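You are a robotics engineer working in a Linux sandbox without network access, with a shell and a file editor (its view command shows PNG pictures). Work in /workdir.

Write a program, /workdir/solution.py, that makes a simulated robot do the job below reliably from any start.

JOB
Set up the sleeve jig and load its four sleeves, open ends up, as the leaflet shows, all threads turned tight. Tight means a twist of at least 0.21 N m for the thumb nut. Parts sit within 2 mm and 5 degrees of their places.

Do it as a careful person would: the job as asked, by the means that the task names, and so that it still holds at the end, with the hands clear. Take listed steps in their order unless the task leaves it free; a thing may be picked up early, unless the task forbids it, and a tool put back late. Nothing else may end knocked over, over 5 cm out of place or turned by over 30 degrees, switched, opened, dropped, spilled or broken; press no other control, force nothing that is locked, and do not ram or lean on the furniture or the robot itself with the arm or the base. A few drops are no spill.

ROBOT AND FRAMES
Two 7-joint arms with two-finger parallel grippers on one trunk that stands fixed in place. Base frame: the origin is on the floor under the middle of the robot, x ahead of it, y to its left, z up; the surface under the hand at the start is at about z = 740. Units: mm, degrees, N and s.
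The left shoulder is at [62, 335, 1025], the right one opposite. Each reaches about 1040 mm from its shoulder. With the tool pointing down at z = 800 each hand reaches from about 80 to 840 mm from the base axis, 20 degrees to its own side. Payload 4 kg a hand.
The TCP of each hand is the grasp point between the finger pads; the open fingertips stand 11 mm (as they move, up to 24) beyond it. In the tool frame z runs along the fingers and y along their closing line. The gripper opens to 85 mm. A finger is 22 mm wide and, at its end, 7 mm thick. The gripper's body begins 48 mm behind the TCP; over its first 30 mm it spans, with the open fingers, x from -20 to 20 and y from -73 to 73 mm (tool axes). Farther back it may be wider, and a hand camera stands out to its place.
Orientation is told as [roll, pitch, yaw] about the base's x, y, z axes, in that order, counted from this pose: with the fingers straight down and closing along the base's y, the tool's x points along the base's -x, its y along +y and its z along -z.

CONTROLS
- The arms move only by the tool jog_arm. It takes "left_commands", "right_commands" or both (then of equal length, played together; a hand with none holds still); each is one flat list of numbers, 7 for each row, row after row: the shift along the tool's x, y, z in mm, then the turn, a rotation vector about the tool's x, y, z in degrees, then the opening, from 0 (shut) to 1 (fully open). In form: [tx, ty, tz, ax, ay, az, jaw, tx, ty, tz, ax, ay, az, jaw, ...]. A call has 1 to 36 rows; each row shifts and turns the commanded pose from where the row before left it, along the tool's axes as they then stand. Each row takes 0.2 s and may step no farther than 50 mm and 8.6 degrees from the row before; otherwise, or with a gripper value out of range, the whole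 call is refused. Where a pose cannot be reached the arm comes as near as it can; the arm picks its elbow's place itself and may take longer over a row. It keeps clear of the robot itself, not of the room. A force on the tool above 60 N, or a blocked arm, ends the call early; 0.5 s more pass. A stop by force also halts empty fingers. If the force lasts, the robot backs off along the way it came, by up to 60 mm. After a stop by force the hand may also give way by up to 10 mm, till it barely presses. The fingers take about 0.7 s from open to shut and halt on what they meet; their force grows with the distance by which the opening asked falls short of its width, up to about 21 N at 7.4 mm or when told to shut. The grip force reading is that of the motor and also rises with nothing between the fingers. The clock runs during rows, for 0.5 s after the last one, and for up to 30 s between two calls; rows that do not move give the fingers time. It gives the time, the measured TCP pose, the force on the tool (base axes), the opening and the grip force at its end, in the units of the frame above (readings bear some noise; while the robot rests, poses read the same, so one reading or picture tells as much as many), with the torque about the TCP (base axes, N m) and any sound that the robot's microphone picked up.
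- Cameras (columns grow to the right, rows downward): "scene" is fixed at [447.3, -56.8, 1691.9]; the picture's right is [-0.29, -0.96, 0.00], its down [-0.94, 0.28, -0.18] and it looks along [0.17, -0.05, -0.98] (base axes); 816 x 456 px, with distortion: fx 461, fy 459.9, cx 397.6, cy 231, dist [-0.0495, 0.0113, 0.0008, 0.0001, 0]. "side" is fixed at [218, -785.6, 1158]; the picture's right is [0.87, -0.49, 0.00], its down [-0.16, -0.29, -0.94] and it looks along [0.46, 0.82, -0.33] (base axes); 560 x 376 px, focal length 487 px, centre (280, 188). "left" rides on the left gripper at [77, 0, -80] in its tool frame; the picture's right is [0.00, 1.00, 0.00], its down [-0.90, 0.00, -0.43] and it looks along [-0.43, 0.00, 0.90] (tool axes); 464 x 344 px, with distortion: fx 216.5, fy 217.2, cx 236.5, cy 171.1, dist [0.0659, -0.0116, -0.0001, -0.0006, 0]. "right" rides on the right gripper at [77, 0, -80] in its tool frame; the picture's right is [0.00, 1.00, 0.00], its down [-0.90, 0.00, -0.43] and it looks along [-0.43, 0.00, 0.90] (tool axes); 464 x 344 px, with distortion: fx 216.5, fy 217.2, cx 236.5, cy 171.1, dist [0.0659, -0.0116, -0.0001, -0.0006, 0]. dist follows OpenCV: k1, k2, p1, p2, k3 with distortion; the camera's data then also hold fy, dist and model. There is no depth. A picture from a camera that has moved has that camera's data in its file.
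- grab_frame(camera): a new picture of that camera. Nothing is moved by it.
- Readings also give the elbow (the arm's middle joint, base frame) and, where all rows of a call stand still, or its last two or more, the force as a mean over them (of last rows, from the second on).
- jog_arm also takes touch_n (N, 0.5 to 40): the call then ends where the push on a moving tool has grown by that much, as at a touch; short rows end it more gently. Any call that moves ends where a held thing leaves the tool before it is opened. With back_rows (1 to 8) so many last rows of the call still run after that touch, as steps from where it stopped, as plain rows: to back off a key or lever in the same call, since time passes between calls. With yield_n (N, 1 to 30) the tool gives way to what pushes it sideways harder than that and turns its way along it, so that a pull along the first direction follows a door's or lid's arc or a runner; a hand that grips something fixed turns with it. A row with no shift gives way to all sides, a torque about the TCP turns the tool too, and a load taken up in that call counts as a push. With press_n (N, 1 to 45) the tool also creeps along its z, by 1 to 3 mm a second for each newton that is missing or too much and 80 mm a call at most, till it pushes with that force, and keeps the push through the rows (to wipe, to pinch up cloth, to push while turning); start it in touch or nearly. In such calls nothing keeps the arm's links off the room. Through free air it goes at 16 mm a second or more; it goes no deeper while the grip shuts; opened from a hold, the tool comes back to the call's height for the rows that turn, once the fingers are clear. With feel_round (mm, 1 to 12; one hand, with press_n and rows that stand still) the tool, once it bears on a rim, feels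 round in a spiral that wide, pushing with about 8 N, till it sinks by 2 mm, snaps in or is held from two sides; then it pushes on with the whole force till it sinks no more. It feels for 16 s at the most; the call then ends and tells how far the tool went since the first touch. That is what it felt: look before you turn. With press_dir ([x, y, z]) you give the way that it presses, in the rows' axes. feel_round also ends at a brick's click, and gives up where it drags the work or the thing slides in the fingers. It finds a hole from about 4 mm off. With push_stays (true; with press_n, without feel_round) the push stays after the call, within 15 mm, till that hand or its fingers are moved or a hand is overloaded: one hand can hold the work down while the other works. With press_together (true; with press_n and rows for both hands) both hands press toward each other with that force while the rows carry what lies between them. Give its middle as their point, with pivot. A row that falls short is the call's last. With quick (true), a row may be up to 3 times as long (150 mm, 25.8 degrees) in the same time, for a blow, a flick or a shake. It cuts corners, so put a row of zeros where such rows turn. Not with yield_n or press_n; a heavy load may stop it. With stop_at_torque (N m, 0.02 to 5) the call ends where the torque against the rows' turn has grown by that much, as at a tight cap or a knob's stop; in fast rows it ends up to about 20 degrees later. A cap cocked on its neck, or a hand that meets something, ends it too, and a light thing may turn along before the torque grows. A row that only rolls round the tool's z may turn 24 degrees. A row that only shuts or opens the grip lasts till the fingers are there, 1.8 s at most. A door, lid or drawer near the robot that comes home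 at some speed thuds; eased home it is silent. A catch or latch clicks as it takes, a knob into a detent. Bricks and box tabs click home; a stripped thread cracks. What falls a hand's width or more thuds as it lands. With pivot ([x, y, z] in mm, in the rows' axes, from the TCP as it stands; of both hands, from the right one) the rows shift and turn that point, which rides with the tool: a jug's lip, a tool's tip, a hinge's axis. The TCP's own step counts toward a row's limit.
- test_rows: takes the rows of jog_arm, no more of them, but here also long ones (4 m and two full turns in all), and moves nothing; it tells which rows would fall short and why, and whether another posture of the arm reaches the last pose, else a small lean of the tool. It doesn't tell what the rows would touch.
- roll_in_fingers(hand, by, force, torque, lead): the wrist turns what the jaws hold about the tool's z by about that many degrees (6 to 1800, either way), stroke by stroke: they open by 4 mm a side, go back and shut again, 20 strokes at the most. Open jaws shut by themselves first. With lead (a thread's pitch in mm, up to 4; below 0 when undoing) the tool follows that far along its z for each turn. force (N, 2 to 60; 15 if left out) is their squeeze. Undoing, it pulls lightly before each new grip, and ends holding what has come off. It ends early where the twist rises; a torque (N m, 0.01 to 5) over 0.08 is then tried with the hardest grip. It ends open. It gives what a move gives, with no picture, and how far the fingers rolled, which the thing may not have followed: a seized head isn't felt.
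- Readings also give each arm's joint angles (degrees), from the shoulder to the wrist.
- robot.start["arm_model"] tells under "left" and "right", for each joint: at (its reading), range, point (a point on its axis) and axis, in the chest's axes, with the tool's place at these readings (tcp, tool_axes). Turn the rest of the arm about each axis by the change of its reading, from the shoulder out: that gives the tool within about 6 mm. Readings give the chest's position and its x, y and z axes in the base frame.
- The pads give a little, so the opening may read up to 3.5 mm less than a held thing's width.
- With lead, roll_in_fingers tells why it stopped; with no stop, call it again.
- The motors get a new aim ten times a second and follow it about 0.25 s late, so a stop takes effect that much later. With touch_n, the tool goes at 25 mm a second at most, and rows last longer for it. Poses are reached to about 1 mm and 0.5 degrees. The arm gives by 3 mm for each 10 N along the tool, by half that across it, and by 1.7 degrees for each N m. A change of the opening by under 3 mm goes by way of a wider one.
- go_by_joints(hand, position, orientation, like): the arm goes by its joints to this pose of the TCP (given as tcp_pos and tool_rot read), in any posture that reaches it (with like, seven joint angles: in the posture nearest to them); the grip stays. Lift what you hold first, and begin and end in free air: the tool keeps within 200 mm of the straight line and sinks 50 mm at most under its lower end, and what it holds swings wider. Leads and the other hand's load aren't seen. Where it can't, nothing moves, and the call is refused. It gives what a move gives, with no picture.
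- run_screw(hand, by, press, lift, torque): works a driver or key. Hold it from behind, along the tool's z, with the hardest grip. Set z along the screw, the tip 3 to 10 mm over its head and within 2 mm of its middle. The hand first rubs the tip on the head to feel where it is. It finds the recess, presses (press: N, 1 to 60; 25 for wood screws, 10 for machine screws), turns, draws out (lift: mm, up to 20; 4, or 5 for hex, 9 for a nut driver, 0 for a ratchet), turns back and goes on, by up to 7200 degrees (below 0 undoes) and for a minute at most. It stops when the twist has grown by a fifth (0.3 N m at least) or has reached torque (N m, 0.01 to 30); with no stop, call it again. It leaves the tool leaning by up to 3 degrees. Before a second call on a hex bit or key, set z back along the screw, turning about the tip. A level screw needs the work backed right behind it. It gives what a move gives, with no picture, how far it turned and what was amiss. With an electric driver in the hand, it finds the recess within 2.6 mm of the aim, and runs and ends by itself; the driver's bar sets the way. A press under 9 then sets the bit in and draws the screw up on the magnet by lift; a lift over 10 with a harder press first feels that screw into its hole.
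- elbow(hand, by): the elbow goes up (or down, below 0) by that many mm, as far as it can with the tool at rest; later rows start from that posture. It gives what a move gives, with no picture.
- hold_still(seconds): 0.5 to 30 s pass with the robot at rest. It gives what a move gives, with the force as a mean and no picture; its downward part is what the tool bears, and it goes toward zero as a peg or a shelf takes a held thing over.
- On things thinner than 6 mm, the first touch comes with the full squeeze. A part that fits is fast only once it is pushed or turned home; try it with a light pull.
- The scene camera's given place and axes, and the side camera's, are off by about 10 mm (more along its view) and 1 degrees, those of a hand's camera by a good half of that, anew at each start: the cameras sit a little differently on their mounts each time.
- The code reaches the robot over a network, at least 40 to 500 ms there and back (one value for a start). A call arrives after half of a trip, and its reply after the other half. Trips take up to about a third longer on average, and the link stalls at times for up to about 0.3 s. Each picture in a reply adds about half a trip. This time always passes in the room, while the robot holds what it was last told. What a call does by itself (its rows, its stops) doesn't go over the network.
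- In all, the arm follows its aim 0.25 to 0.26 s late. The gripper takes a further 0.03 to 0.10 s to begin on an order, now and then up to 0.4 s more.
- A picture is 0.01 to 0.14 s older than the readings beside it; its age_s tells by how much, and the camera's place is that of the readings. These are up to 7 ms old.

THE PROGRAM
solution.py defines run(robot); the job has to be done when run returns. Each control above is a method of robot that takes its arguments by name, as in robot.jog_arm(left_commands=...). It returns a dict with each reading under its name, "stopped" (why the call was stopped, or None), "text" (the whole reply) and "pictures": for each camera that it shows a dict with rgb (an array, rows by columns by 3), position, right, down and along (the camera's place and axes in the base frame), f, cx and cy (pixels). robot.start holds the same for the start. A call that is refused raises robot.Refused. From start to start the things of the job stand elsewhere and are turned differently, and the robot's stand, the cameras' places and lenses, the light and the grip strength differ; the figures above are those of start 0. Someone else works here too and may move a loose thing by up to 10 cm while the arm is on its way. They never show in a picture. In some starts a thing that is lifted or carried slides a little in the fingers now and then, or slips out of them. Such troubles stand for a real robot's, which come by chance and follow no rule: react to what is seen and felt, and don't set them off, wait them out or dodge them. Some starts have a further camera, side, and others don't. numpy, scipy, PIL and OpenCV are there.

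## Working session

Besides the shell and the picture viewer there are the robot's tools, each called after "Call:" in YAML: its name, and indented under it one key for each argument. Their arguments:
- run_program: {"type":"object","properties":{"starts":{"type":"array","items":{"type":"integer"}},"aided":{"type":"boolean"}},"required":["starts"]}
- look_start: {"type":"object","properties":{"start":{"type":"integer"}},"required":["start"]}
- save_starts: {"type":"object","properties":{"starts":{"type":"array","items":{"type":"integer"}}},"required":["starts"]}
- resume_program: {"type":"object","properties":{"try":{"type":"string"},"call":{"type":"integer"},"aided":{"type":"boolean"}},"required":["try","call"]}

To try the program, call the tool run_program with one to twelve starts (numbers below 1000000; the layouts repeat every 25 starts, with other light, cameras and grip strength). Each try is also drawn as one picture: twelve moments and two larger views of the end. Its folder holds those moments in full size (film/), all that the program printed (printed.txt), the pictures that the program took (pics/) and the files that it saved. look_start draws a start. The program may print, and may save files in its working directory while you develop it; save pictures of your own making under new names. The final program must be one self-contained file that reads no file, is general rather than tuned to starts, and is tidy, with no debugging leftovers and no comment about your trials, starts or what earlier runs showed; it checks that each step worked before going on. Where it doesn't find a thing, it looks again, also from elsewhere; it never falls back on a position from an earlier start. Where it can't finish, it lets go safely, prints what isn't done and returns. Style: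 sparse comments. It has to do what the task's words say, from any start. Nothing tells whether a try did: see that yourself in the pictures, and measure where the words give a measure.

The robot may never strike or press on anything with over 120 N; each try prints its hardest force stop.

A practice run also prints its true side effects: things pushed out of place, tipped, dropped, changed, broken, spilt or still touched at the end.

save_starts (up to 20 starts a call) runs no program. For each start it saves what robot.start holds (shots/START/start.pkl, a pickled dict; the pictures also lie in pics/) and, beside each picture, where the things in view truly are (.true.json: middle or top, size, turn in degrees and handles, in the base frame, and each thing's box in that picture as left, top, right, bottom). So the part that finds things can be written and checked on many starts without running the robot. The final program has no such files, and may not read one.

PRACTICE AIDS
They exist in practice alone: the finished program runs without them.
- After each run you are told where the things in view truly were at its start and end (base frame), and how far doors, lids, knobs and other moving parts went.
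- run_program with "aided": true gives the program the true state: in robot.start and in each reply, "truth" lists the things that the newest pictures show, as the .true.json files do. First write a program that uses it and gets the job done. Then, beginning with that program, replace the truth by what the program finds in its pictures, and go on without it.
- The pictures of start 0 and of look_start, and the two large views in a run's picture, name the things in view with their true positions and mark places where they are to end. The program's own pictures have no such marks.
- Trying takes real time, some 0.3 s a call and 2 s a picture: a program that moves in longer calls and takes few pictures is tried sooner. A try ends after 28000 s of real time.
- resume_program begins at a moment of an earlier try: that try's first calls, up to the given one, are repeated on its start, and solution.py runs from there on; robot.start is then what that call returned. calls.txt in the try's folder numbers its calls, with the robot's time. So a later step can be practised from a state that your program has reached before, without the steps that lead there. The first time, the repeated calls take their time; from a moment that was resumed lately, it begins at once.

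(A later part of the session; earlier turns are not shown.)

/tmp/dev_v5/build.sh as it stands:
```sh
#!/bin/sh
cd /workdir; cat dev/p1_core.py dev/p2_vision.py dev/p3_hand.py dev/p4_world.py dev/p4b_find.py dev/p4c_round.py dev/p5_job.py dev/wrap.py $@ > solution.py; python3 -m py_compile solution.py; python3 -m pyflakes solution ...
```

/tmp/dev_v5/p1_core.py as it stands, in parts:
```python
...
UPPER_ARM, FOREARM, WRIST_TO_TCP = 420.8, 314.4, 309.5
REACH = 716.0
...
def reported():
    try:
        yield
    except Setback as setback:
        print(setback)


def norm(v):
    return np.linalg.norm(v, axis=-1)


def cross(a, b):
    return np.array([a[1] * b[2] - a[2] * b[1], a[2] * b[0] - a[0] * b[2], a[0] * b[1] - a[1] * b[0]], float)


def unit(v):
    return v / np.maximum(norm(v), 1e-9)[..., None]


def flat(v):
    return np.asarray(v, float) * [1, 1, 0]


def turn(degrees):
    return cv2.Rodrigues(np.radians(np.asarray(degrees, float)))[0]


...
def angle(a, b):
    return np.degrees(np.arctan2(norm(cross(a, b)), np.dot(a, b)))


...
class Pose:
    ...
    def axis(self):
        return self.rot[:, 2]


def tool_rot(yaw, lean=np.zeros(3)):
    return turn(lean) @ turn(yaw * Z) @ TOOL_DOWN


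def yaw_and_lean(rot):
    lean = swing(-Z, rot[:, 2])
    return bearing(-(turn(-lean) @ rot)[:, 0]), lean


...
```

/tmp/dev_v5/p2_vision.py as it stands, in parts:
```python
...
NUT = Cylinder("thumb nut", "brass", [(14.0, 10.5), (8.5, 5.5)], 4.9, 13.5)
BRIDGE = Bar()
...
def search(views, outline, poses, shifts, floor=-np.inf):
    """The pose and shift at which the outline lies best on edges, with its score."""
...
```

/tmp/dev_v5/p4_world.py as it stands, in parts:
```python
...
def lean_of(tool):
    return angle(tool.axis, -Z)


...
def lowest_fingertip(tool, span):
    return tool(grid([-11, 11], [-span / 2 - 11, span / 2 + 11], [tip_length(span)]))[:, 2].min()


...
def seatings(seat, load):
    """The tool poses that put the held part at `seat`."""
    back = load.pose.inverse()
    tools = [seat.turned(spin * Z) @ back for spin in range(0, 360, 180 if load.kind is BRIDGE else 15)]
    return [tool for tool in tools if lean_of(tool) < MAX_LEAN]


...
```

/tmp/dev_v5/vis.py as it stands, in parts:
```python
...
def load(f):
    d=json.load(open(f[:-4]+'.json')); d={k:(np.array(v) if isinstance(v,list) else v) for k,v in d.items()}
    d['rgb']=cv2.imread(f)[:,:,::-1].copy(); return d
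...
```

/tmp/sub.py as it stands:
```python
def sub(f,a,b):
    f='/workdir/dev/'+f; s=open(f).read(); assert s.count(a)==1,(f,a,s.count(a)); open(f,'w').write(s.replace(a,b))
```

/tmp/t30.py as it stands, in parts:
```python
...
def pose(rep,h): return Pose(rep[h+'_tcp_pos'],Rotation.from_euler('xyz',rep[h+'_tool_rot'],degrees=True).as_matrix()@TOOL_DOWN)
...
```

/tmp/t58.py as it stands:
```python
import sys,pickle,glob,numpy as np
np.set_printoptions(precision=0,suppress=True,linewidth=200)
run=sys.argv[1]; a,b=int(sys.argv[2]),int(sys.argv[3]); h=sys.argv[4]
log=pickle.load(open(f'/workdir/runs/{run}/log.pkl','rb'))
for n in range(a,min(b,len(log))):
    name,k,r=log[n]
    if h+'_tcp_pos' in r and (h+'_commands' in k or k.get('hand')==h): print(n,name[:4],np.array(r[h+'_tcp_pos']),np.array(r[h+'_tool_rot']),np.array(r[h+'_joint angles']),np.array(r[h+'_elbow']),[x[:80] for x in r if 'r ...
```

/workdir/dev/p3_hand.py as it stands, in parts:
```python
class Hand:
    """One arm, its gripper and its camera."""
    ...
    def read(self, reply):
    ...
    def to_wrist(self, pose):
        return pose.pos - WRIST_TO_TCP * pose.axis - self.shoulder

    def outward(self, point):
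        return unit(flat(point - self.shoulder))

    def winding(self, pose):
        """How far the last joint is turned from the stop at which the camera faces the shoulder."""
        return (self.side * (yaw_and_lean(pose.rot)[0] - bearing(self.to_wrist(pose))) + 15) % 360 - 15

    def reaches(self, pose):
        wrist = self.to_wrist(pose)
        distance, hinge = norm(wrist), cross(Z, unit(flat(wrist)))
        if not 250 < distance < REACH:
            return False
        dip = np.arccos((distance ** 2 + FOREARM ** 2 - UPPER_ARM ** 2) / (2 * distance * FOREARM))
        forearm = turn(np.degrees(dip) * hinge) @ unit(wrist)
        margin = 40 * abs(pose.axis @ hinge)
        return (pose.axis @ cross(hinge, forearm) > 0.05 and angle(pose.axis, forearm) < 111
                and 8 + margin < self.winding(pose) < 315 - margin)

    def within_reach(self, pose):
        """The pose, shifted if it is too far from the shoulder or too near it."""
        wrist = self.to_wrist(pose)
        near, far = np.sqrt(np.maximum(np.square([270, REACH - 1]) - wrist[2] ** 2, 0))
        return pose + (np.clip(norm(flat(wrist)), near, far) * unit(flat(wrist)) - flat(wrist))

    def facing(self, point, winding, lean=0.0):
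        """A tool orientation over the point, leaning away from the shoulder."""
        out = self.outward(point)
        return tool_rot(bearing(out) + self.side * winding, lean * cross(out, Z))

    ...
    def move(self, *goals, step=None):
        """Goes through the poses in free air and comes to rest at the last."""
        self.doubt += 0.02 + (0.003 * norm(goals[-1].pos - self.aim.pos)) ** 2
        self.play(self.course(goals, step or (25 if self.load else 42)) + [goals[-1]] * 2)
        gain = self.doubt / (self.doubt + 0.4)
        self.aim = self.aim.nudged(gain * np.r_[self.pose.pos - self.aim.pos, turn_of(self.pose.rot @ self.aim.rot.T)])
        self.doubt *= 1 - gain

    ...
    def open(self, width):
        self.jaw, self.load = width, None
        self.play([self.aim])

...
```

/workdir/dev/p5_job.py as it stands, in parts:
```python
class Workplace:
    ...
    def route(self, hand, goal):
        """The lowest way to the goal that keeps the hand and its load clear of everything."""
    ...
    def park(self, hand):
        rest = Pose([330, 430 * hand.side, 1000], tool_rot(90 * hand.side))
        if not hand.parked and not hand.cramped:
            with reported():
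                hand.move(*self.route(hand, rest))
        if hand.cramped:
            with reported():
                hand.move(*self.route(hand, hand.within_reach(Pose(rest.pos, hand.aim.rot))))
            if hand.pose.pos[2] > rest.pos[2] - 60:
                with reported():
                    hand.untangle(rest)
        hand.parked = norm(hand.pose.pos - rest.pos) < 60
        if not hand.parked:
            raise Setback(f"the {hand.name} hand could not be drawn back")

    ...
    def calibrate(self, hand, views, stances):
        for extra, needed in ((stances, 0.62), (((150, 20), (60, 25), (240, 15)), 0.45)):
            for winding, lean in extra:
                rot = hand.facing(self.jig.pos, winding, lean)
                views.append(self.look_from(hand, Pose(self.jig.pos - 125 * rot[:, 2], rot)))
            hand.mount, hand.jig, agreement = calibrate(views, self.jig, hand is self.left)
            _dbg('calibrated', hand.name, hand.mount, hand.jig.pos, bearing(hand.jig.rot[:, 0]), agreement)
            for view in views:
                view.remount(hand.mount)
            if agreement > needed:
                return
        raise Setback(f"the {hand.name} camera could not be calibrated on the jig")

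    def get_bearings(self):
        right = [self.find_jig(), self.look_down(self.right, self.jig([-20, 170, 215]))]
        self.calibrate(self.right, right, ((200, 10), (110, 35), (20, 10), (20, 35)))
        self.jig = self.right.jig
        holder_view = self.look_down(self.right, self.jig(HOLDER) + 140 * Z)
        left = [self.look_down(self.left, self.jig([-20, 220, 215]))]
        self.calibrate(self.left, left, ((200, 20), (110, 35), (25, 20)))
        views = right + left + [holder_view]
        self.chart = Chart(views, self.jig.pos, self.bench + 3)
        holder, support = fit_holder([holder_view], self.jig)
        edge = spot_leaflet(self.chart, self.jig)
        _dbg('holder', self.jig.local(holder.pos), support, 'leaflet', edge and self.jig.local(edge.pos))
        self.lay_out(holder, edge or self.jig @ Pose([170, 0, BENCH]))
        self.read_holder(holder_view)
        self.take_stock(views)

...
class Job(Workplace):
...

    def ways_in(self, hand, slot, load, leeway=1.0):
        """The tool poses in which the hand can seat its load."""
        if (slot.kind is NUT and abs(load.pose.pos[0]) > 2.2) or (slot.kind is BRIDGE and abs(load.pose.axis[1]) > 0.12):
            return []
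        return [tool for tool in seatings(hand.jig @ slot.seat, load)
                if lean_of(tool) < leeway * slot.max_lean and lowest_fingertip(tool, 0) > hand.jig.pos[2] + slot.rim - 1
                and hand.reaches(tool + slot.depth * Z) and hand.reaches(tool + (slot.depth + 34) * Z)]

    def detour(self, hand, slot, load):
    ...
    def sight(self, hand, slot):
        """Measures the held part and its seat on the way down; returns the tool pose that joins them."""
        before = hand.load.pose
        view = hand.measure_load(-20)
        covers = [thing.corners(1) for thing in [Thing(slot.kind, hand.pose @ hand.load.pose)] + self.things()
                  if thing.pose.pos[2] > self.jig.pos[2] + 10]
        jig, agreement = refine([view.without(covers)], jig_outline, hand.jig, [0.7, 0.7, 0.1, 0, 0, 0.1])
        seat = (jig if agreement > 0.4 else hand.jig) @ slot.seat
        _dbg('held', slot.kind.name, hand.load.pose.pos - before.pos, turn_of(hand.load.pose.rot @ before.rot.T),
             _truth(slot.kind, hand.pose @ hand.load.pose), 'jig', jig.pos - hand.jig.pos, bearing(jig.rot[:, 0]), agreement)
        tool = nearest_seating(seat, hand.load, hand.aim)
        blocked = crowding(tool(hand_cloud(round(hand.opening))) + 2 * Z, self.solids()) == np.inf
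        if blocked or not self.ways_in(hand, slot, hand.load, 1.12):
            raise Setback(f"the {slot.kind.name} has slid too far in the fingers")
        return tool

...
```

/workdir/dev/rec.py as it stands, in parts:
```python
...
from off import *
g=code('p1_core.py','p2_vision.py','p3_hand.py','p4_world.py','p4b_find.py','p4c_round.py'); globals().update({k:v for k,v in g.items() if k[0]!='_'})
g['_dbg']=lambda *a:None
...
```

```bash
cd /workdir && python3 /tmp/t58.py 015_start38 0 20 right; python3 - <<'E'
import pickle,numpy as np
np.set_printoptions(precision=0,suppress=True,linewidth=200)
log=pickle.load(open('/workdir/runs/015_start38/log.pkl','rb'))
print(log[0][2]['right_joint angles'],log[0][2]['right_tcp_pos'],log[0][2]['arm_model']['right']['range'])
import glob
for r in sorted(glob.glob('/workdir/runs/015_*')):
    log=pickle.load(open(r+'/log.pkl','rb'))
    for h in ('left','right'):
        J=np.array([l[2][h+'_joint angles'] for l in log if h+'_joint angles' in l[2]])
        print(r[-7:],h[0],J[0],J.min(0),J.max(0))
E
```

```text
2 jog_ [ 560.  -59. 1019.] [ -0.   0. -90.] [  8.  45. -49.  57.  32.  90.  43.] [ 352. -294. 1324.] []
4 jog_ [ 582.  -43. 1001.] [  0.  -0. -90.] [ 12.  49. -47.  52.  34.  90.  43.] [ 366. -276. 1308.] []
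6 jog_ [ 582. -220.  908.] [ -4.   9. 172.] [ -4.  34. -25.  92.  19.  49. -35.] [ 292. -354. 1376.] []
8 jog_ [ 532. -230.  890.] [ 33.  11. -94.] [ 34.  22.  28. 130.  63. -12.   6.] [ 199. -243. 1414.] []
10 jog_ [ 581. -220.  909.] [  4. -10.  -8.] [ 32.  33.  32.  94. 156. -50.   0.] [ 262. -210. 1377.] []
12 jog_ [ 330. -430. 1000.] [ 4. -9. -8.] [ -2.  -6.  23. 122. 176. -56.  20.] [  18. -334. 1444.] []
13 jog_ [ 532. -230.  886.] [ 14. -33. -12.] [ -0.  23. -15. 130. 142.   9.  20.] [ 220. -337. 1413.] []
15 jog_ [ 331. -430. 1002.] [ 14. -33. -12.] [-157.   24. -123.  136.  170.  -34.   36.] [-103. -380. 1408.] []
16 go_b [ 330. -430. 1000.] [ -0.   0. -90.] [-42.   1. -22. 114.   1.  64. 110.] [  61. -340. 1447.] []
17 jog_ [ 614. -444.  907.] [ -0.   0. -90.] [-22.  43. -19.  71.  14.  68.  92.] [ 322. -441. 1334.] []
19 jog_ [ 330. -431.  999.] [  0.  -0. -90.] [-42.   1. -22. 115.   0.  64. 110.] [  60. -338. 1446.] []
[-44.0, 39.6, -86.6, 93.4, 39.7, 85.1, 134.4] [457.5, -293.1, 1020.8] [[-175.0, 175.0], [-126.0, 126.0], [-175.0, 175.0], [2.0, 145.0], [-175.0, 175.0], [-117.0, 117.0], [-175.0, 175.0]]
start27 l [ 19.  23. -20.  79.   8.  78. 141.] [-28.   1. -42.  32.  -6.  14. -16.] [ 51.  70.   8. 115.  42.  87. 141.]
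start27 r [-30.  33. -69.  86.  31.  82. 140.] [ -92.    1.  -95.   41.  -42.  -14. -172.] [ 50.  74.  54. 138. 116.  87. 140.]
start36 l [-33.  26. -82.  84.  26.  91. 132.] [-90.   1. -82.  44.   0.   9. -41.] [ 25.  71. -11. 115.  79.  91. 162.]
start36 r [ 18.  23. -22.  78.   9.  80. 141.] [ -39.    1.  -40.   29.  -33.   -1. -167.] [ 42.  72.  42. 119.  60.  97. 141.]
start38 l [ 17.  21. -22.  73.   8.  87. 142.] [-37.   0. -40.  26.  -4.  17. -18.] [ 47.  74.   6. 116.  48.  90. 159.]
start38 r [-44.  40. -87.  93.  40.  85. 134.] [-157.   -6. -123.   28.  -40.  -56. -168.] [ 34.  75.  50. 136. 176.  90. 160.]
start40 l [ -9.  22. -32.  83.  11.  78. 157.] [-38.   0. -48.  40. -10.   7. -65.] [ 45.  68.  -0. 115.  49.  90. 162.]
start40 r [-33.  21. -73.  87.  20.  87. 140.] [ -77.    1.  -73.   29.  -33.   -2. -170.] [ 35.  75.  41. 120.  97.  98. 141.]
start45 l [  8.  13. -20.  80.   4.  88. 152.] [-32.  -0. -41.  31.  -5.  14. -16.] [ 45.  71.   4. 116.  42.  88. 162.]
start45 r [-38.  19. -76.  86.  18.  89. 143.] [ -92.    2.  -81.   28.  -38.   -8. -167.] [ 33.  76.  48. 128. 107. 101. 143.]
start48 l [-34.  27. -68.  80.  25.  89. 148.] [-73.   1. -68.  28.   0.   6. -38.] [ 30.  78. -12. 115.  73.  89. 162.]
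start48 r [ -8.  19. -45.  88.  14.  78. 142.] [ -71.    2.  -55.   25.  -38.   -7. -175.] [ 43.  77.  48. 128. 108.  94. 146.]
```

```bash
cd /workdir && python3 - <<'E'
exec(open('/tmp/sub.py').read())
sub('p3_hand.py','''    def reaches(self, pose):
        wrist = self.to_wrist(pose)
        distance, hinge = norm(wrist), cross(Z, unit(flat(wrist)))
        if not 250 < distance < REACH:
            return False
        dip = np.arccos((distance ** 2 + FOREARM ** 2 - UPPER_ARM ** 2) / (2 * distance * FOREARM))
        forearm = turn(np.degrees(dip) * hinge) @ unit(wrist)
        margin = 40 * abs(pose.axis @ hinge)
        return (pose.axis @ cross(hinge, forearm) > 0.05 and angle(pose.axis, forearm) < 111
                and 8 + margin < self.winding(pose) < 315 - margin)
''','''    def reaches(self, pose, min_bend=3.0):
        """Whether the arm gets there with its elbow up and its wrist bent downward."""
        wrist = self.to_wrist(pose)
        distance, hinge = norm(wrist), cross(Z, unit(flat(wrist)))
        if not 250 < distance < REACH:
            return False
        dip = np.arccos((distance ** 2 + FOREARM ** 2 - UPPER_ARM ** 2) / (2 * distance * FOREARM))
        forearm = turn(np.degrees(dip) * hinge) @ unit(wrist)
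        margin = 40 * abs(pose.axis @ hinge)
        return (pose.axis @ cross(hinge, forearm) > np.sin(np.radians(min_bend)) and angle(pose.axis, forearm) < 111
                and 8 + margin < self.winding(pose) < 315 - margin)
''')
E
python3 - <<'E'
exec(open('/workdir/dev/rec.py').read())
class R: pass
r=R(); r.start=pickle.load(open('/workdir/runs/015_start38/log.pkl','rb'))[0][2]
import glob,collections
J=collections.Counter()
for f in glob.glob('/workdir/runs/01*/printed.txt'):
    m=re.search(r'calibrated right \[.*?\] \[(.*?)\]',open(f).read())
    if m: J[tuple(np.round((np.array(m[1].split(),float)[:2]-[5,30])/50)*50+[5,30])]+=1
print(J)
for h in ('right','left'):
  H=Hand(r,h)
  for x,y in sorted(J):
    p=np.array([x,y,785.]); out=[]
    for w,l in ((110,35),(20,35),(200,10),(20,10),(200,20),(25,20)):
        rot=H.facing(p,w,l); t=Pose(p-125*rot[:,2],rot)
        out.append(max([b for b in range(-40,90) if H.reaches(t,b)],default=-99))
    print(h,x,y,out)
E
```

```text
Counter({(np.float64(655.0), np.float64(-170.0)): 5, (np.float64(605.0), np.float64(-170.0)): 4, (np.float64(605.0), np.float64(-220.0)): 3, (np.float64(655.0), np.float64(-70.0)): 3, (np.float64(605.0), np.float64(-20.0)): 2, (np.float64(555.0), np.float64(-220.0)): 2, (np.float64(555.0), np.float64(-170.0)): 2, (np.float64(605.0), np.float64(-70.0)): 2, (np.float64(605.0), np.float64(-120.0)): 2, (np.float64(555.0), np.float64(-70.0)): 2, (np.float64(555.0), np.float64(-120.0)): 1})
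right 555.0 -220.0 [-10, -10, 42, 42, 23, 23]
right 555.0 -170.0 [-9, -9, 44, 44, 24, 24]
right 555.0 -120.0 [-8, -8, 45, 45, 26, 26]
right 555.0 -70.0 [-6, -6, 47, 47, 27, 27]
right 605.0 -220.0 [-6, -6, 47, 47, 27, 27]
right 605.0 -170.0 [-5, -5, 48, 48, 28, 28]
right 605.0 -120.0 [-4, -4, 50, 50, 30, 30]
right 605.0 -70.0 [-2, -2, 52, 52, 31, 31]
right 605.0 -20.0 [0, 0, 54, 54, 34, 34]
right 655.0 -170.0 [-1, -1, 53, 53, 32, 32]
right 655.0 -70.0 [3, 3, 57, 57, 36, 36]
left 555.0 -220.0 [12, 12, 73, 73, 47, 47]
left 555.0 -170.0 [8, 8, 65, 65, 42, 42]
left 555.0 -120.0 [4, 4, 60, 60, 38, 38]
left 555.0 -70.0 [1, 1, 55, 55, 34, 34]
left 605.0 -220.0 [16, 16, -99, -99, 52, 52]
left 605.0 -170.0 [12, 12, 72, 72, 47, 47]
left 605.0 -120.0 [8, 8, 66, 66, 42, 42]
left 605.0 -70.0 [5, 5, 61, 61, 38, 38]
left 605.0 -20.0 [2, 2, 57, 57, 35, 35]
left 655.0 -170.0 [16, 16, -99, -99, 52, 52]
left 655.0 -70.0 [9, 9, 67, 67, 43, 43]
```

```bash
cd /workdir && python3 - <<'E'
exec(open('/tmp/sub.py').read())
sub('p3_hand.py','def reaches(self, pose, min_bend=3.0):','def reaches(self, pose):')
sub('p3_hand.py','> np.sin(np.radians(min_bend)) and','> 0.05 and')
sub('p5_job.py','((200, 10), (110, 35), (20, 10), (20, 35))','((200, 10), (110, 24), (20, 0), (20, 24))')
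sub('p5_job.py','((200, 20), (110, 35), (25, 20))','((200, 20), (110, 28), (25, 20))')
sub('p5_job.py','((150, 20), (60, 25), (240, 15))','((150, 20), (60, 22), (240, 15))')
sub('p5_job.py','''            with reported():
                hand.move(*self.route(hand, hand.within_reach(Pose(rest.pos, hand.aim.rot))))
''','''            straight_wrist = tool_rot(yaw_and_lean(hand.aim.rot)[0], 35 * cross(hand.outward(rest.pos), Z))
            with reported():
                hand.move(*self.route(hand, hand.within_reach(Pose(rest.pos, straight_wrist))))
''')
sub('p5_job.py','''    def ways_in(self, hand, slot, load, leeway=1.0):
        """The tool poses in which the hand can seat its load."""
        if (slot.kind is NUT and abs(load.pose.pos[0]) > 2.2) or (slot.kind is BRIDGE and abs(load.pose.axis[1]) > 0.12):
            return []
        return [tool for tool in seatings(hand.jig @ slot.seat, load)
                if lean_of(tool) < leeway * slot.max_lean and lowest_fingertip(tool, 0) > hand.jig.pos[2] + slot.rim - 1
                and hand.reaches(tool + slot.depth * Z) and hand.reaches(tool + (slot.depth + 34) * Z)]
''','''    def suits(self, slot, load, tool, leeway=1.0):
        """Whether a part that is held like this can be seated by this tool pose."""
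        askew = (slot.kind is NUT and abs(load.pose.pos[0]) > 2.2) or (slot.kind is BRIDGE and abs(load.pose.axis[1]) > 0.12)
        return not askew and lean_of(tool) < leeway * slot.max_lean and lowest_fingertip(tool, 0) > self.jig.pos[2] + slot.rim - 1

    def ways_in(self, hand, slot, load):
        """The tool poses in which the hand can seat its load."""
        return [tool for tool in seatings(hand.jig @ slot.seat, load) if self.suits(slot, load, tool)
                and hand.reaches(tool + slot.depth * Z) and hand.reaches(tool + (slot.depth + 34) * Z)]
''')
sub('p5_job.py','if blocked or not self.ways_in(hand, slot, hand.load, 1.12):','if blocked or not self.suits(slot, hand.load, tool, 1.12):')
E
sh dev/build.sh
```

```text
(no output)
```

Call:
run_program:
  starts: [50,51,52,53,54,55,56,57,59,60,61,62]
  aided: true

```text
start 50: the program ran to its end; ended at 780 s after 253 calls; force stops 0; side effects: none; picture: runs/016_start50/film.png
truly, at the start (base frame, mm): blue nest middle [694.0, -110.0, 753.0], turned -33.0 degrees; aluminium sleeve middle [593.0, -415.0, 778.0], turned 90.0 degrees; red nest middle [731.0, 43.0, 753.0], turned -24.0 degrees; copper sleeve middle [593.0, -375.0, 778.0], turned 90.0 degrees; blue nest middle [783.0, -158.0, 753.0], turned 166.0 degrees; aluminium sleeve middle [637.0, -375.0, 778.0], turned 90.0 degrees; red nest middle [583.0, 19.0, 753.0], turned 153.0 degrees; copper sleeve middle [637.0, -415.0, 778.0], turned 90.0 degrees; guide bridge middle [740.0, -170.0, 759.0], turned -90.0 degrees; thumb nut middle [600.0, 114.0, 748.0], turned 58.0 degrees; thumb nut middle [413.0, -124.0, 748.0], turned 79.0 degrees
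truly, at the end (base frame, mm): blue nest middle [605.0, -96.0, 786.0], turned -33.0 degrees; aluminium sleeve middle [606.0, -200.0, 813.0], turned 105.0 degrees; red nest middle [605.0, -244.0, 786.0], turned -25.0 degrees; copper sleeve middle [605.0, -140.0, 813.0], turned 120.0 degrees; blue nest middle [605.0, -200.0, 786.0], turned 165.0 degrees; aluminium sleeve middle [606.0, -96.0, 813.0], turned 120.0 degrees; red nest middle [605.0, -140.0, 786.0], turned 122.0 degrees; copper sleeve middle [606.0, -244.0, 813.0], turned 105.0 degrees; guide bridge middle [605.0, -169.0, 814.0], turned -90.0 degrees; thumb nut middle [605.0, -42.0, 827.0], turned -68.0 degrees; thumb nut middle [605.0, -298.0, 827.0], turned -116.0 degrees; gripper body middle [598.0, -565.0, 769.0], turned -90.0 degrees; gripper body middle [598.0, -645.0, 769.0], turned -90.0 degrees; centring bush middle [545.0, -710.0, 749.0], turned 90.0 degrees
4] tilt 0 yaw 90.0
[185 662] kept 0.42 slid 0.43 [-0.8 -0.4  0.9] [ 0.   0.1 -0. ] 0.22
[185 662] held aluminium sleeve [-0.1 -0.4 -0.1] [-0.3 -0.6 -0. ] truth-est [ 0.1 -0.4  0. ] tilt 0 yaw 120.0 jig [-0.4  0.2 -0. ] -0.08 0.96
[187 668] gap 0.4 [-0.2  0.9  1.8]
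[190 671] seated? aluminium sleeve 74 mm left of the middle [ 0.2  0.  -1.1] 0.62 0.98 open 1.92 truth-est [ 0.4 -0.5  1.2] tilt 0 yaw 120.0
[190 671] ----- copper sleeve 30 mm left of the middle
[190 671] cost 64.59
[190 671] grip plan right [ 593.6 -374.8  817.5] 90.0 [ 0.  0. -0.] (7.4, 25) slant 0.0
[192 676] examined copper sleeve [ 593.6 -374.9  778.4] [ 0. -0.  1.] 0.7 0.81 truth-est [-0.6 -0.1 -0.4] tilt 0 yaw 90.0
[201 692] kept 0.4 slid 0.44 [-0.6 -0.2  0.1] [-0.1 -0.1 -0. ] 0.28
[201 692] held copper sleeve [-0.3 -0.2 -0.2] [-0.1 -0.1 -0. ] truth-est [-0.2  0.   0. ] tilt 0 yaw 120.0 jig [-0.   0.2 -0. ] -0.13 0.91
[207 702] gap 0.62 [-0.5  0.6 -0.1]
[210 705] seated? copper sleeve 30 mm left of the middle [-0.3 -0.5  0.8] 0.67 0.97 open 2.16 truth-est [-0.1  0.1 -0.6] tilt 0 yaw 120.0
[210 705] ----- aluminium sleeve 30 mm right of the middle
[210 705] cost 76.54
[210 705] grip plan right [ 593.6 -414.8  817.5] 90.0 [ 0.  0. -0.] (7.4, 25) slant 0.0
[212 709] examined aluminium sleeve [ 593.3 -414.9  778.4] [-0. -0.  1.] 0.66 0.86 truth-est [-0.3 -0.1 -0.4] tilt 0 yaw 90.0
[220 724] kept 0.58 slid 0.58 [-0.3 -0.2 -0.2] [0. 0. 0.] 0.0
[220 724] held aluminium sleeve [-0.3 -0.2 -0.2] [-0.1 -0.1  0. ] truth-est [-0.4 -0.4  0.2] tilt 0 yaw 105.0 jig [0.1 0.3 0. ] -0.12 0.97
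[226 733] gap 16.09 [ 0.  -0.9  1.5]
[227 736] gap 0.49 [ 0.2 -0.1  0.7]
[230 739] seated? aluminium sleeve 30 mm right of the middle [0.5 0.  0.2] 0.67 0.92 open 1.82 truth-est [ 0.2 -0.4 -0.1] tilt 0 yaw 105.0
[230 739] ----- copper sleeve 74 mm right of the middle
[230 739] cost 76.18
[230 739] grip plan right [ 637.6 -414.8  817.5] 90.0 [ 0.  0. -0.] (7.4, 25) slant 0.0
[232 743] examined copper sleeve [ 637.5 -414.8  778.4] [0. 0. 1.] 0.75 0.82 truth-est [-0.5 -0.2 -0.4] tilt 0 yaw 90.0
[243 760] kept 0.56 slid 0.59 [-0.7 -0.2  0. ] [ 0.  -0.2 -0. ] 0.31
[243 760] held copper sleeve [-0.3 -0.2 -0.2] [-0.1 -0.6 -0. ] truth-est [-0.6  0.1  0.2] tilt 0 yaw 105.0 jig [ 0.4 -0.1 -0. ] -0.11 0.98
[249 770] gap 0.52 [-0.3  0.2  0.4]
[252 774] seated? copper sleeve 74 mm right of the middle [ 0.8  0.1 -1.5] 0.75 0.98 open 2.05 truth-est [-0.  -0.5  1.6] tilt 0 yaw 105.0
The jig is set up and loaded.
real time 1305 cpu 90

start 51: the program ran to its end; ended at 805 s after 240 calls; force stops 0; side effects: none; picture: runs/016_start51/film.png
truly, at the start (base frame, mm): blue nest middle [423.0, -256.0, 753.0], turned -1.0 degrees; aluminium sleeve middle [543.0, -465.0, 778.0], turned 90.0 degrees; red nest middle [754.0, 76.0, 753.0], turned 18.0 degrees; copper sleeve middle [543.0, -425.0, 778.0], turned 90.0 degrees; blue nest middle [449.0, 6.0, 753.0], turned -12.0 degrees; aluminium sleeve middle [587.0, -425.0, 778.0], turned 90.0 degrees; red nest middle [677.0, 15.0, 753.0], turned 83.0 degrees; copper sleeve middle [587.0, -465.0, 778.0], turned 90.0 degrees; guide bridge middle [677.0, -237.0, 759.0], turned -90.0 degrees; thumb nut middle [502.0, 179.0, 748.0], turned -150.0 degrees; thumb nut middle [441.0, -185.0, 748.0], turned -30.0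 degrees; gripper body middle [548.0, -615.0, 769.0], turned -90.0 degrees
truly, at the end (base frame, mm): 
- guide bridge
[185 548] bridge [ 630.8 -228.9  745.9] [ 0.3  2.7 -0.2] 0.75 
[185 548] cost 335.72
[185 548] grip plan right [ 635.3 -209.1  774.3] 84.96 [25.  21.3 -0. ] (np.float64(31.610980056834137), 43) slant 30.86
[187 582] examined guide bridge [ 630.7 -229.   745.6] [0. 0. 1.] 0.79 1.0 
guide bridge: the fingers missed the guide bridge
[193 593] ----- guide bridge
[197 605] bridge [ 628.2 -229.1  745.6] [ 0.2  3.1 -0. ] 0.77 truth-est [-0.2  0.1 -0.6] tilt 180 yaw -90.0
[197 605] cost 352.69
[197 605] grip plan right [ 632.  -229.1  770.5] -90.01 [ 0.2 18.1 -0. ] (np.float64(31.56596523969756), 50) slant 15.0
[199 639] examined guide bridge [ 628.4 -229.2  745.5] [ 0.1 -0.   1. ] 0.66 1.0 truth-est [-0.4  0.2 -0.5] tilt 180 yaw -90.0
guide bridge: the fingers missed the guide bridge
[207 652] ----- guide bridge
[211 660] bridge [ 631.2 -229.   745.7] [ 0.1  1.6 -0.1] 0.78 truth-est [-0.2 -0.  -0.7] tilt 180 yaw -90.0
[211 660] cost 340.12
[211 660] grip plan right [ 633.7 -229.   769. ] 89.95 [ 0.1 11.6 -0. ] (np.float64(31.280714367035785), 49) slant 10.0
[213 693] examined guide bridge [ 631.4 -229.   745.8] [0. 0. 1.] 0.89 1.0 truth-est [-0.4  0.  -0.8] tilt 180 yaw -90.0
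guide bridge: the fingers missed the guide bridge
[218 703] ----- guide bridge
[222 714] bridge [ 628.1 -229.4  745.2] [ 0.1  3.  -0.1] 0.76 truth-est [-0.1  0.4 -0.2] tilt 180 yaw -90.0
[222 714] cost 402.33
[222 714] grip plan right [ 632.  -204.5  770.4] -90.09 [ 0.1 18.  -0. ] (np.float64(31.56596523969756), 50) slant 15.0
[224 748] examined guide bridge [ 628.2 -229.3  745.3] [ 0.1 -0.   1. ] 0.66 1.0 truth-est [-0.2  0.3 -0.3] tilt 180 yaw -90.0
guide bridge: the fingers missed the guide bridge
[229 759] ----- guide bridge
[233 766] bridge [ 628.  -229.2  745.6] [ 0.3  4.4 -0.2] 0.77 truth-est [-0.   0.2 -0.6] tilt 180 yaw -90.0
[233 766] cost 362.35
[233 766] grip plan right [ 632.8 -209.4  774.2] -95.39 [25.  22.9 -0. ] (np.float64(31.610980056834137), 38) slant 30.86
[235 793] examined guide bridge [ 628.4 -229.4  745.2] [0.1 0.  1. ] 0.74 1.0 truth-est [-0.4  0.4 -0.2] tilt 180 yaw -90.0
guide bridge: the fingers met something beside the guide bridge
This step could not be finished.
Not done: guide bridge; thumb nut 128 mm left of the middle; thumb nut 128 mm right of the middle; aluminium sleeve 74 mm left of the middle; copper sleeve 30 mm left of the middle; aluminium sleeve 30 mm right of the middle; copper sleeve 74 mm right of the middle
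real time 1405 cpu 386

start 52: the program ran to its end; ended at 740 s after 240 calls; force stops 0; side effects: none; picture: runs/016_start52/film.png
truly, at the start (base frame, mm): blue nest middle [662.0, -26.0, 753.0], turned 170.0 degrees; aluminium sleeve middle [543.0, -465.0, 778.0], turned 90.0 degrees; red nest middle [443.0, -168.0, 753.0], turned 79.0 degrees; copper sleeve middle [543.0, -425.0, 778.0], turned 90.0 degrees; blue nest middle [499.0, 170.0, 753.0], turned 180.0 degrees; aluminium sleeve middle [587.0, -425.0, 778.0], turned 90.0 degrees; red nest middle [493.0, -32.0, 753.0], turned -12.0 degrees; copper sleeve middle [587.0, -465.0, 778.0], turned 90.0 degrees; guide bridge middle [675.0, -221.0, 759.0], turned -99.0 degrees; thumb nut middle [485.0, 14.0, 748.0], turned -15.0 degrees; thumb nut middle [434.0, -29.0, 748.0], turned 174.0 degrees; leaflet middle [846.0, -215.0, 873.0], turned -86.0 degrees
truly, at the end (base frame, mm): blue nest middle [555.0, -249.0, 786.0], turned 156.0 degrees; aluminium sleeve middle [555.0, -249.0, 813.0], turned 142.0 degrees; red nest middle [555.0, -294.0, 786.0], turned 64.0 degrees; copper sleeve middle [555.0, -190.0, 813.0], turned 121.0 degrees; blue nest middle [555.0, -146.0, 786.0], turned 149.0 degrees; aluminium sleeve middle [555.0, -146.0, 813.0], turned 120.0 degrees; red nest middle [555.0, -190.0, 786.0], turned 29.0 degrees; copper sleeve middle [555.0, -294.0, 813.0], turned 105.0 degrees; guide bridge middle [556.0, -220.0, 814.0], turned -90.0 degrees; thumb nut middle [555.0, -92.0, 827.0], turned -139.0 degrees; thumb nut middle [555.0, -348.0, 827.0], turned -11.0 degrees; gripper body middle [548.0, -615.0, 769.0], turned -90.0 degrees; gripper body middle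 [548.0, -695.0, 769.0], turned -90.0 degrees; centring bush middle [495.0, -760.0, 749.0], turned 90.0 degrees
55 0.98 truth-est [-0.1  0.  -0.3] tilt 0 yaw 90.0
[181 640] kept 0.5 slid 0.54 [-0.5  0.  -0.9] [-0.3 -0.4 -0. ] 0.82
[181 640] held aluminium sleeve [-0.4  0.1 -0.3] [ 0.3 -0.3  0. ] truth-est [-0.2 -0.4 -0.4] tilt 0 yaw 120.0 jig [-0.2  0.2 -0. ] 0.06 0.99
[183 645] gap 0.83 [0.8 0.4 0.5]
[186 648] seated? aluminium sleeve 74 mm left of the middle [-0.2 -0.2 -1.5] 0.65 0.98 open 1.66 truth-est [ 0.2 -0.1  1.8] tilt 0 yaw 120.0
[186 648] ----- copper sleeve 30 mm left of the middle
[186 648] cost 64.51
[186 648] grip plan right [ 543.3 -424.8  817.4] 60.0 [ 0. -0.  0.] (7.4, 25) slant 0.0
[188 653] examined copper sleeve [ 542.9 -424.7  778.3] [-0. -0.  1.] 0.64 0.78 truth-est [ 0.1 -0.3 -0.3] tilt 0 yaw 90.0
[198 668] kept 0.54 slid 0.56 [-0.8  0.  -0.1] [-0.1 -0.2 -0. ] 0.32
[198 668] held copper sleeve [-0.5  0.  -0.3] [ 0.1 -0.3  0. ] truth-est [0.  0.  0.5] tilt 0 yaw 121.0 jig [-0.1  0.2 -0. ] 0.04 0.96
[200 674] gap 0.42 [ 0.5  0.8 -0.3]
[203 677] seated? copper sleeve 30 mm left of the middle [-0.1  0.3  2. ] 0.38 0.92 open 1.49 truth-est [ 0.2 -0.6 -1.7] tilt 0 yaw 121.0
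[203 677] ----- aluminium sleeve 30 mm right of the middle
[203 677] cost 76.44
[203 677] grip plan right [ 543.3 -464.8  817.4] 60.0 [ 0. -0.  0.] (7.4, 25) slant 0.0
[205 681] examined aluminium sleeve [ 543.1 -464.8  778.3] [-0. -0.  1.] 0.61 0.89 truth-est [-0.1 -0.2 -0.3] tilt 0 yaw 90.0
[216 697] kept 0.61 slid 0.61 [-0.2  0.  -0.1] [0. 0. 0.] 0.0
[216 697] held aluminium sleeve [-0.2  0.  -0.1] [ 0.2 -0.2  0. ] truth-est [ 0.5 -0.1  0.8] tilt 0 yaw 120.0 jig [-0.   0.1 -0. ] 0.08 0.94
[219 704] gap 0.02 [-0.1 -0.3  0.7]
[222 707] seated? aluminium sleeve 30 mm right of the middle [-0.3 -0.1  0.5] 0.67 0.9 open 1.72 truth-est [ 0.2  0.8 -0.2] tilt 0 yaw 142.0
[222 707] ----- copper sleeve 74 mm right of the middle
[222 707] cost 76.13
[222 707] grip plan right [ 587.3 -464.7  817.4] 60.0 [ 0. -0.  0.] (7.4, 25) slant 0.0
[224 710] examined copper sleeve [ 587.  -464.8  778.3] [-0. -0.  1.] 0.75 0.73 truth-est [ 0.  -0.2 -0.3] tilt 0 yaw 90.0
[234 725] kept 0.41 slid 0.44 [-11.7   0.1  -5.9] [ -0.1 -26.3  -0. ] 35.2
[234 725] held copper sleeve [-0.5  0.  -0.3] [ 0.1  0.2 -0. ] truth-est [-0.5 -0.6  0.5] tilt 1 yaw 105.0 jig [-0.1 -0.  -0. ] 0.09 0.94
[236 731] gap 0.47 [ 0.1 -0.2  0.5]
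[239 734] seated? copper sleeve 74 mm right of the middle [ 0.2 -0.3 -0.8] 0.48 1.0 open 2.14 truth-est [-0.4  0.   1.1] tilt 0 yaw 105.0
The jig is set up and loaded.
real time 1322 cpu 91

start 53: the program ran to its end; ended at 895 s after 252 calls; force stops 0; side effects: none; picture: runs/016_start53/film.png
truly, at the start (base frame, mm): blue nest middle [662.0, 79.0, 753.0], turned -100.0 degrees; aluminium sleeve middle [643.0, -415.0, 778.0], turned 90.0 degrees; red nest middle [841.0, 2.0, 753.0], turned 49.0 degrees; copper sleeve middle [643.0, -375.0, 778.0], turned 90.0 degrees; blue nest middle [721.0, 40.0, 753.0], turned 33.0 degrees; aluminium sleeve middle [687.0, -375.0, 778.0], turned 90.0 degrees; red nest middle [668.0, 31.0, 753.0], turned -135.0 degrees; copper sleeve middle [687.0, -415.0, 778.0], turned 90.0 degrees; guide bridge middle [789.0, -154.0, 759.0], turned -92.0 degrees; thumb nut middle [611.0, 42.0, 748.0], turned 104.0 degrees; thumb nut middle [519.0, -202.0, 748.0], turned 98.0 degrees
truly, at the end (base frame, mm): blue nest middle [655.0, -96.0, 786.0], turned -115.0 degrees; aluminium sleeve middle [655.0, -200.0, 813.0], turned 106.0 degrees; red nest middle [655.0, -244.0, 786.0], turned 49.0 degrees; copper sleeve middle [655.0, -140.0, 813.0], turned 105.0 degrees; blue nest middle [655.0, -200.0, 786.0], turned 17.0 degrees; aluminium sleeve middle [655.0, -97.0, 813.0], turned 120.0 degrees; red nest middle [655.0, -140.0, 786.0], turned -150.0 degrees; copper sleeve middle [656.0, -244.0, 813.0], turned 104.0 degrees; guide bridge middle [655.0, -169.0, 814.0], turned -90.0 degrees; thumb nut middle [655.0, -42.0, 827.0], turned -21.0 degrees; thumb nut middle [655.0, -298.0, 827.0], turned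 48.0 degrees; gripper body middle [648.0, -565.0, 769.0], turned -90.0 degrees
.  1.] 0.7 0.9 truth-est [ 0.3  0.2 -0.2] tilt 0 yaw 90.0
[199 774] kept 0.41 slid 0.4 [ 0.  -0.2 -1. ] [ 0.  -0.3  0. ] 0.14
[199 774] held aluminium sleeve [-0.4 -0.2 -0.3] [-0.2 -0.   0. ] truth-est [-0.2 -0.2  0.5] tilt 0 yaw 120.0 jig [-0.1 -0.1  0. ] -0.04 0.98
[201 782] gap 0.67 [-0.3 -0.5  0.7]
[204 786] seated? aluminium sleeve 74 mm left of the middle [-0.4  0.1  1.5] 0.48 0.95 open 1.92 truth-est [ 0.6 -1.4 -1.1] tilt 0 yaw 120.0
[204 786] ----- copper sleeve 30 mm left of the middle
[204 786] cost 64.71
[204 786] grip plan right [ 642.7 -375.   817.3] 90.0 [ 0.  0. -0.] (7.4, 25) slant 0.0
[206 792] examined copper sleeve [ 643.  -375.2  778.2] [ 0. -0.  1.] 0.72 0.83 truth-est [ 0.   0.2 -0.2] tilt 0 yaw 90.0
[214 809] kept 0.57 slid 0.59 [-0.7 -0.2 -0. ] [-0.  -0.2 -0. ] 0.29
[214 809] held copper sleeve [-0.4 -0.2 -0.3] [-0.3 -0.  -0. ] truth-est [ 0.2 -0.8  0.1] tilt 0 yaw 105.0 jig [-0.1  0.1 -0. ] -0.07 0.99
[216 816] gap 0.96 [ 0.2  0.1 -0.3]
[219 820] seated? copper sleeve 30 mm left of the middle [0.3 0.3 3.6] 0.48 0.95 open 2.0 truth-est [-0.1 -0.6 -3.1] tilt 0 yaw 105.0
[219 820] ----- aluminium sleeve 30 mm right of the middle
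[219 820] cost 76.65
[219 820] grip plan right [ 642.7 -415.   817.3] 75.0 [ 0.  0. -0.] (7.4, 25) slant 0.0
[221 825] examined aluminium sleeve [ 642.6 -414.8  778.2] [0. 0. 1.] 0.64 0.9 truth-est [ 0.4 -0.2 -0.2] tilt 0 yaw 90.0
[231 845] kept 0.43 slid 0.46 [-0.7 -0.2 -0. ] [ 0.  -0.2 -0. ] 0.31
[231 845] held aluminium sleeve [-0.4 -0.2 -0.3] [-0.2 -0.3  0. ] truth-est [-0.1  0.  -0.3] tilt 0 yaw 105.0 jig [0.1 0.1 0. ] -0.04 0.98
[233 852] gap 1.0 [-0.6 -0.1  0.5]
[236 856] seated? aluminium sleeve 30 mm right of the middle [ 0.4  0.  -1. ] 0.6 0.96 open 1.73 truth-est [-0.1 -0.4  1.4] tilt 0 yaw 106.0
[236 856] ----- copper sleeve 74 mm right of the middle
[236 856] cost 76.17
[236 856] grip plan right [ 686.7 -415.   817.3] 75.0 [ 0.  0. -0.] (7.4, 25) slant 0.0
[238 861] examined copper sleeve [ 686.9 -415.   778.2] [-0.  0.  1.] 0.8 0.88 truth-est [ 0.1  0.  -0.2] tilt 0 yaw 90.0
[246 877] kept 0.45 slid 0.45 [-0.4 -0.  -0.9] [ 0.  -0.4 -0. ] 0.4
[246 877] held copper sleeve [-0.6 -0.  -0.4] [-0.1 -0.1 -0. ] truth-est [-0.1 -0.6  0.2] tilt 0 yaw 104.0 jig [0.2 0.3 0. ] -0.04 1.0
[248 884] gap 1.0 [ 0.3 -1.3  1.3]
[251 888] seated? copper sleeve 74 mm right of the middle [ 0.7 -0.   0.6] 0.52 0.97 open 1.93 truth-est [ 0.6 -0.3 -0.1] tilt 0 yaw 104.0
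The jig is set up and loaded.
real time 1395 cpu 95

start 54: the program ran to its end; ended at 1002 s after 313 calls; force stops 0; side effects: none; picture: runs/016_start54/film.png
truly, at the start (base frame, mm): blue nest middle [787.0, -147.0, 753.0], turned -136.0 degrees; aluminium sleeve middle [593.0, -465.0, 778.0], turned 90.0 degrees; red nest middle [724.0, 8.0, 753.0], turned -164.0 degrees; copper sleeve middle [593.0, -425.0, 778.0], turned 90.0 degrees; blue nest middle [746.0, 119.0, 753.0], turned 82.0 degrees; aluminium sleeve middle [637.0, -425.0, 778.0], turned 90.0 degrees; red nest middle [606.0, -18.0, 753.0], turned 52.0 degrees; copper sleeve middle [637.0, -465.0, 778.0], turned 90.0 degrees; guide bridge middle [740.0, -220.0, 759.0], turned -90.0 degrees; thumb nut middle [486.0, -55.0, 748.0], turned 8.0 degrees; thumb nut middle [468.0, -137.0, 748.0], turned 107.0 degrees
truly, at the end (base frame, mm): blue nest middle [605.0, -250.0, 786.0], turned -137.0 degrees; aluminium sleeve middle [606.0, -250.0, 813.0], turned 120.0 degrees; red nest middle [605.0, -294.0, 786.0], turned 134.0 degrees; copper sleeve middle [605.0, -190.0, 813.0], turned 120.0 degrees; blue nest middle [605.0, -146.0, 786.0], turned 65.0 degrees; aluminium sleeve middle [605.0, -146.0, 813.0], turned 120.0 degrees; red nest middle [605.0, -190.0, 786.0], turned 37.0 degrees; copper sleeve middle [605.0, -294.0, 813.0], turned 105.0 degrees; guide bridge middle [604.0, -220.0, 814.0], turned -90.0 degrees; thumb nut middle [605.0, -92.0, 827.0], turned -100.0 degrees; thumb nut middle [605.0, -348.0, 827.0], turned -78.0 degrees; gripper body middle [598.0, -615.0, 769.0], turned -90.0 degrees
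 0. 1.] 0.67 1.0 truth-est [-0.2 -0.4 -0.6] tilt 0 yaw 90.0
[249 865] kept 0.6 slid 0.62 [-0.6  0.1  1. ] [ 0.   0.1 -0. ] 0.38
[249 865] held aluminium sleeve [0.  0.1 0. ] [-0.2 -1.  -0. ] truth-est [-0.2 -0.2 -0.2] tilt 1 yaw 120.0 jig [ 0.   0.5 -0. ] 0.01 0.94
[255 878] gap 0.67 [-0.9  0.5  1. ]
[258 882] seated? aluminium sleeve 74 mm left of the middle [ 0.4  0.  -0.6] 0.62 0.96 open 1.81 truth-est [-0.3  0.   0.7] tilt 0 yaw 120.0
[258 882] ----- copper sleeve 30 mm left of the middle
[258 882] cost 64.46
[258 882] grip plan right [ 593.  -425.   817.7] 75.0 [-0.  0.  0.] (7.4, 25) slant 0.0
[260 887] examined copper sleeve [ 593.  -425.3  778.5] [-0. -0.  1.] 0.56 0.74 truth-est [-0.   0.3 -0.5] tilt 0 yaw 90.0
[271 908] kept 0.7 slid 0.72 [-0.8  0.1 -0.1] [ 0.1 -0.3  0. ] 0.4
[271 908] held copper sleeve [-0.5  0.  -0.4] [ 0.  -0.8  0. ] truth-est [-0.2  0.8  0.3] tilt 0 yaw 120.0 jig [ 0.2  0.2 -0. ] -0.03 0.96
[273 916] gap 0.78 [-0.6 -0.4  0. ]
[276 920] seated? copper sleeve 30 mm left of the middle [ 0.5 -0.1 -0.9] 0.71 0.96 open 1.9 truth-est [-0.3  0.1  1. ] tilt 0 yaw 120.0
[276 920] ----- aluminium sleeve 30 mm right of the middle
[276 920] cost 76.42
[276 920] grip plan right [ 593.  -465.   817.7] 75.0 [-0.  0.  0.] (7.4, 25) slant 0.0
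[278 925] examined aluminium sleeve [ 593.1 -465.2  778.6] [ 0. -0.  1.] 0.67 0.87 truth-est [-0.1  0.2 -0.6] tilt 0 yaw 90.0
[287 943] kept 0.64 slid 0.65 [-0.4 -0.   0.2] [-0.  -0.7 -0. ] 0.62
[287 943] held aluminium sleeve [-0.2 -0.1 -0.1] [-0.1 -0.3 -0. ] truth-est [ 0.5  0.3 -0.4] tilt 0 yaw 120.0 jig [-0.   0.2 -0. ] -0.01 0.98
[293 956] gap 0.32 [0.1 0.2 0.8]
[296 960] seated? aluminium sleeve 30 mm right of the middle [ 0.6 -0.1 -0.6] 0.65 0.96 open 1.61 truth-est [0.5 0.1 0.6] tilt 0 yaw 120.0
[296 960] ----- copper sleeve 74 mm right of the middle
[296 960] cost 76.1
[296 960] grip plan right [ 637.  -465.   817.7] 90.0 [-0.  0.  0.] (7.4, 25) slant 0.0
[298 966] examined copper sleeve [ 637.1 -464.9  778.6] [-0. -0.  1.] 0.64 0.77 truth-est [-0.1 -0.1 -0.6] tilt 0 yaw 90.0
[306 983] kept 0.61 slid 0.63 [-0.5  0.1  0.2] [ 0.  -0.3  0. ] 0.44
[306 983] held copper sleeve [-0.1  0.1 -0.1] [-0.  -0.5  0. ] truth-est [0.1 0.1 0.2] tilt 0 yaw 105.0 jig [0.5 0.1 0. ] 0.0 0.95
[309 991] gap 0.62 [ 0.6 -0.1  0.4]
[312 995] seated? copper sleeve 74 mm right of the middle [ 0.2 -0.1  0.9] 0.46 1.0 open 1.89 truth-est [-0.1  0.2 -0.8] tilt 0 yaw 105.0
The jig is set up and loaded.
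real time 1589 cpu 105

start 55: the program ran to its end; ended at 772 s after 254 calls; force stops 0; side effects: none; picture: runs/016_start55/film.png
truly, at the start (base frame, mm): blue nest middle [522.0, -7.0, 753.0], turned 126.0 degrees; aluminium sleeve middle [593.0, -465.0, 778.0], turned 90.0 degrees; red nest middle [473.0, -88.0, 753.0], turned 47.0 degrees; copper sleeve middle [593.0, -425.0, 778.0], turned 90.0 degrees; blue nest middle [741.0, -39.0, 753.0], turned -60.0 degrees; aluminium sleeve middle [637.0, -425.0, 778.0], turned 90.0 degrees; red nest middle [503.0, -160.0, 753.0], turned -32.0 degrees; copper sleeve middle [637.0, -465.0, 778.0], turned 90.0 degrees; guide bridge middle [740.0, -220.0, 759.0], turned -90.0 degrees; thumb nut middle [672.0, 129.0, 748.0], turned -106.0 degrees; thumb nut middle [573.0, -3.0, 748.0], turned -68.0 degrees
truly, at the end (base frame, mm): blue nest middle [605.0, -146.0, 786.0], turned -171.0 degrees; aluminium sleeve middle [605.0, -250.0, 813.0], turned 120.0 degrees; red nest middle [605.0, -190.0, 786.0], turned -74.0 degrees; copper sleeve middle [606.0, -190.0, 813.0], turned 120.0 degrees; blue nest middle [605.0, -250.0, 786.0], turned -76.0 degrees; aluminium sleeve middle [604.0, -146.0, 813.0], turned 120.0 degrees; red nest middle [605.0, -294.0, 786.0], turned -49.0 degrees; copper sleeve middle [605.0, -294.0, 813.0], turned 105.0 degrees; guide bridge middle [605.0, -221.0, 814.0], turned -90.0 degrees; thumb nut middle [605.0, -92.0, 827.0], turned -155.0 degrees; thumb nut middle [605.0, -348.0, 827.0], turned 159.0 degrees; gripper body middle [598.0, -615.0, 769.0], turned -90.0 degrees
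58 [-0.3  0.3  0.5]
[192 670] seated? aluminium sleeve 74 mm left of the middle [-0.3  0.3  2.3] 0.42 1.0 open 0.78 truth-est [-0.7 -0.5 -2.6] tilt 0 yaw 120.0
[192 670] ----- copper sleeve 30 mm left of the middle
[192 670] cost 64.45
[192 670] grip plan right [ 593.3 -424.7  818.1] 75.0 [-0. -0.  0.] (7.4, 25) slant 0.0
[194 675] examined copper sleeve [ 593.4 -424.9  779. ] [ 0. -0.  1.] 0.52 0.7 truth-est [-0.4 -0.1 -1. ] tilt 0 yaw 90.0
[203 689] kept 0.38 slid 0.61 [ 3.3 -0.1  2.7] [ 0.2  7.  -0. ] 10.37
[203 689] held copper sleeve [ 3.3 -0.1  2.7] [ 0.1  7.3 -0. ] truth-est [-1.3  3.4  0.3] tilt 0 yaw 119.0 jig [0.1 0.5 0. ] -0.06 0.93
[205 692] gap 37.08 [-0.6 -1.1  0. ]
[206 694] gap 36.98 [0.3 0.1 0.5]
[210 698] kept 0.47 slid 0.8 [-4.2 -0.1 -0.1] [-0.3 -8.1  0. ] 10.3
[210 698] held copper sleeve [-4.2 -0.1 -0.1] [-0.4 -8.   0. ] truth-est [-0.  -1.1  1.1] tilt 7 yaw 120.0 jig [0.3 0.3 0. ] -0.06 0.95
[213 705] gap -0.87 [ 0.3 -0.1  0.8]
[216 708] seated? copper sleeve 30 mm left of the middle [ 0.8  0.  -0.9] 0.5 0.77 open 1.35 truth-est [ 0.1 -0.2  0.6] tilt 0 yaw 120.0
[216 708] ----- aluminium sleeve 30 mm right of the middle
[216 708] cost 76.42
[216 708] grip plan right [ 593.2 -464.7  818.1] 75.0 [-0. -0.  0.] (7.4, 25) slant 0.0
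[218 712] examined aluminium sleeve [ 593.3 -464.9  779. ] [-0. -0.  1.] 0.64 0.92 truth-est [-0.3 -0.1 -1. ] tilt 0 yaw 90.0
[226 725] kept 0.59 slid 0.64 [2.6 0.1 1.9] [-0.1  7.3  0. ] 9.1
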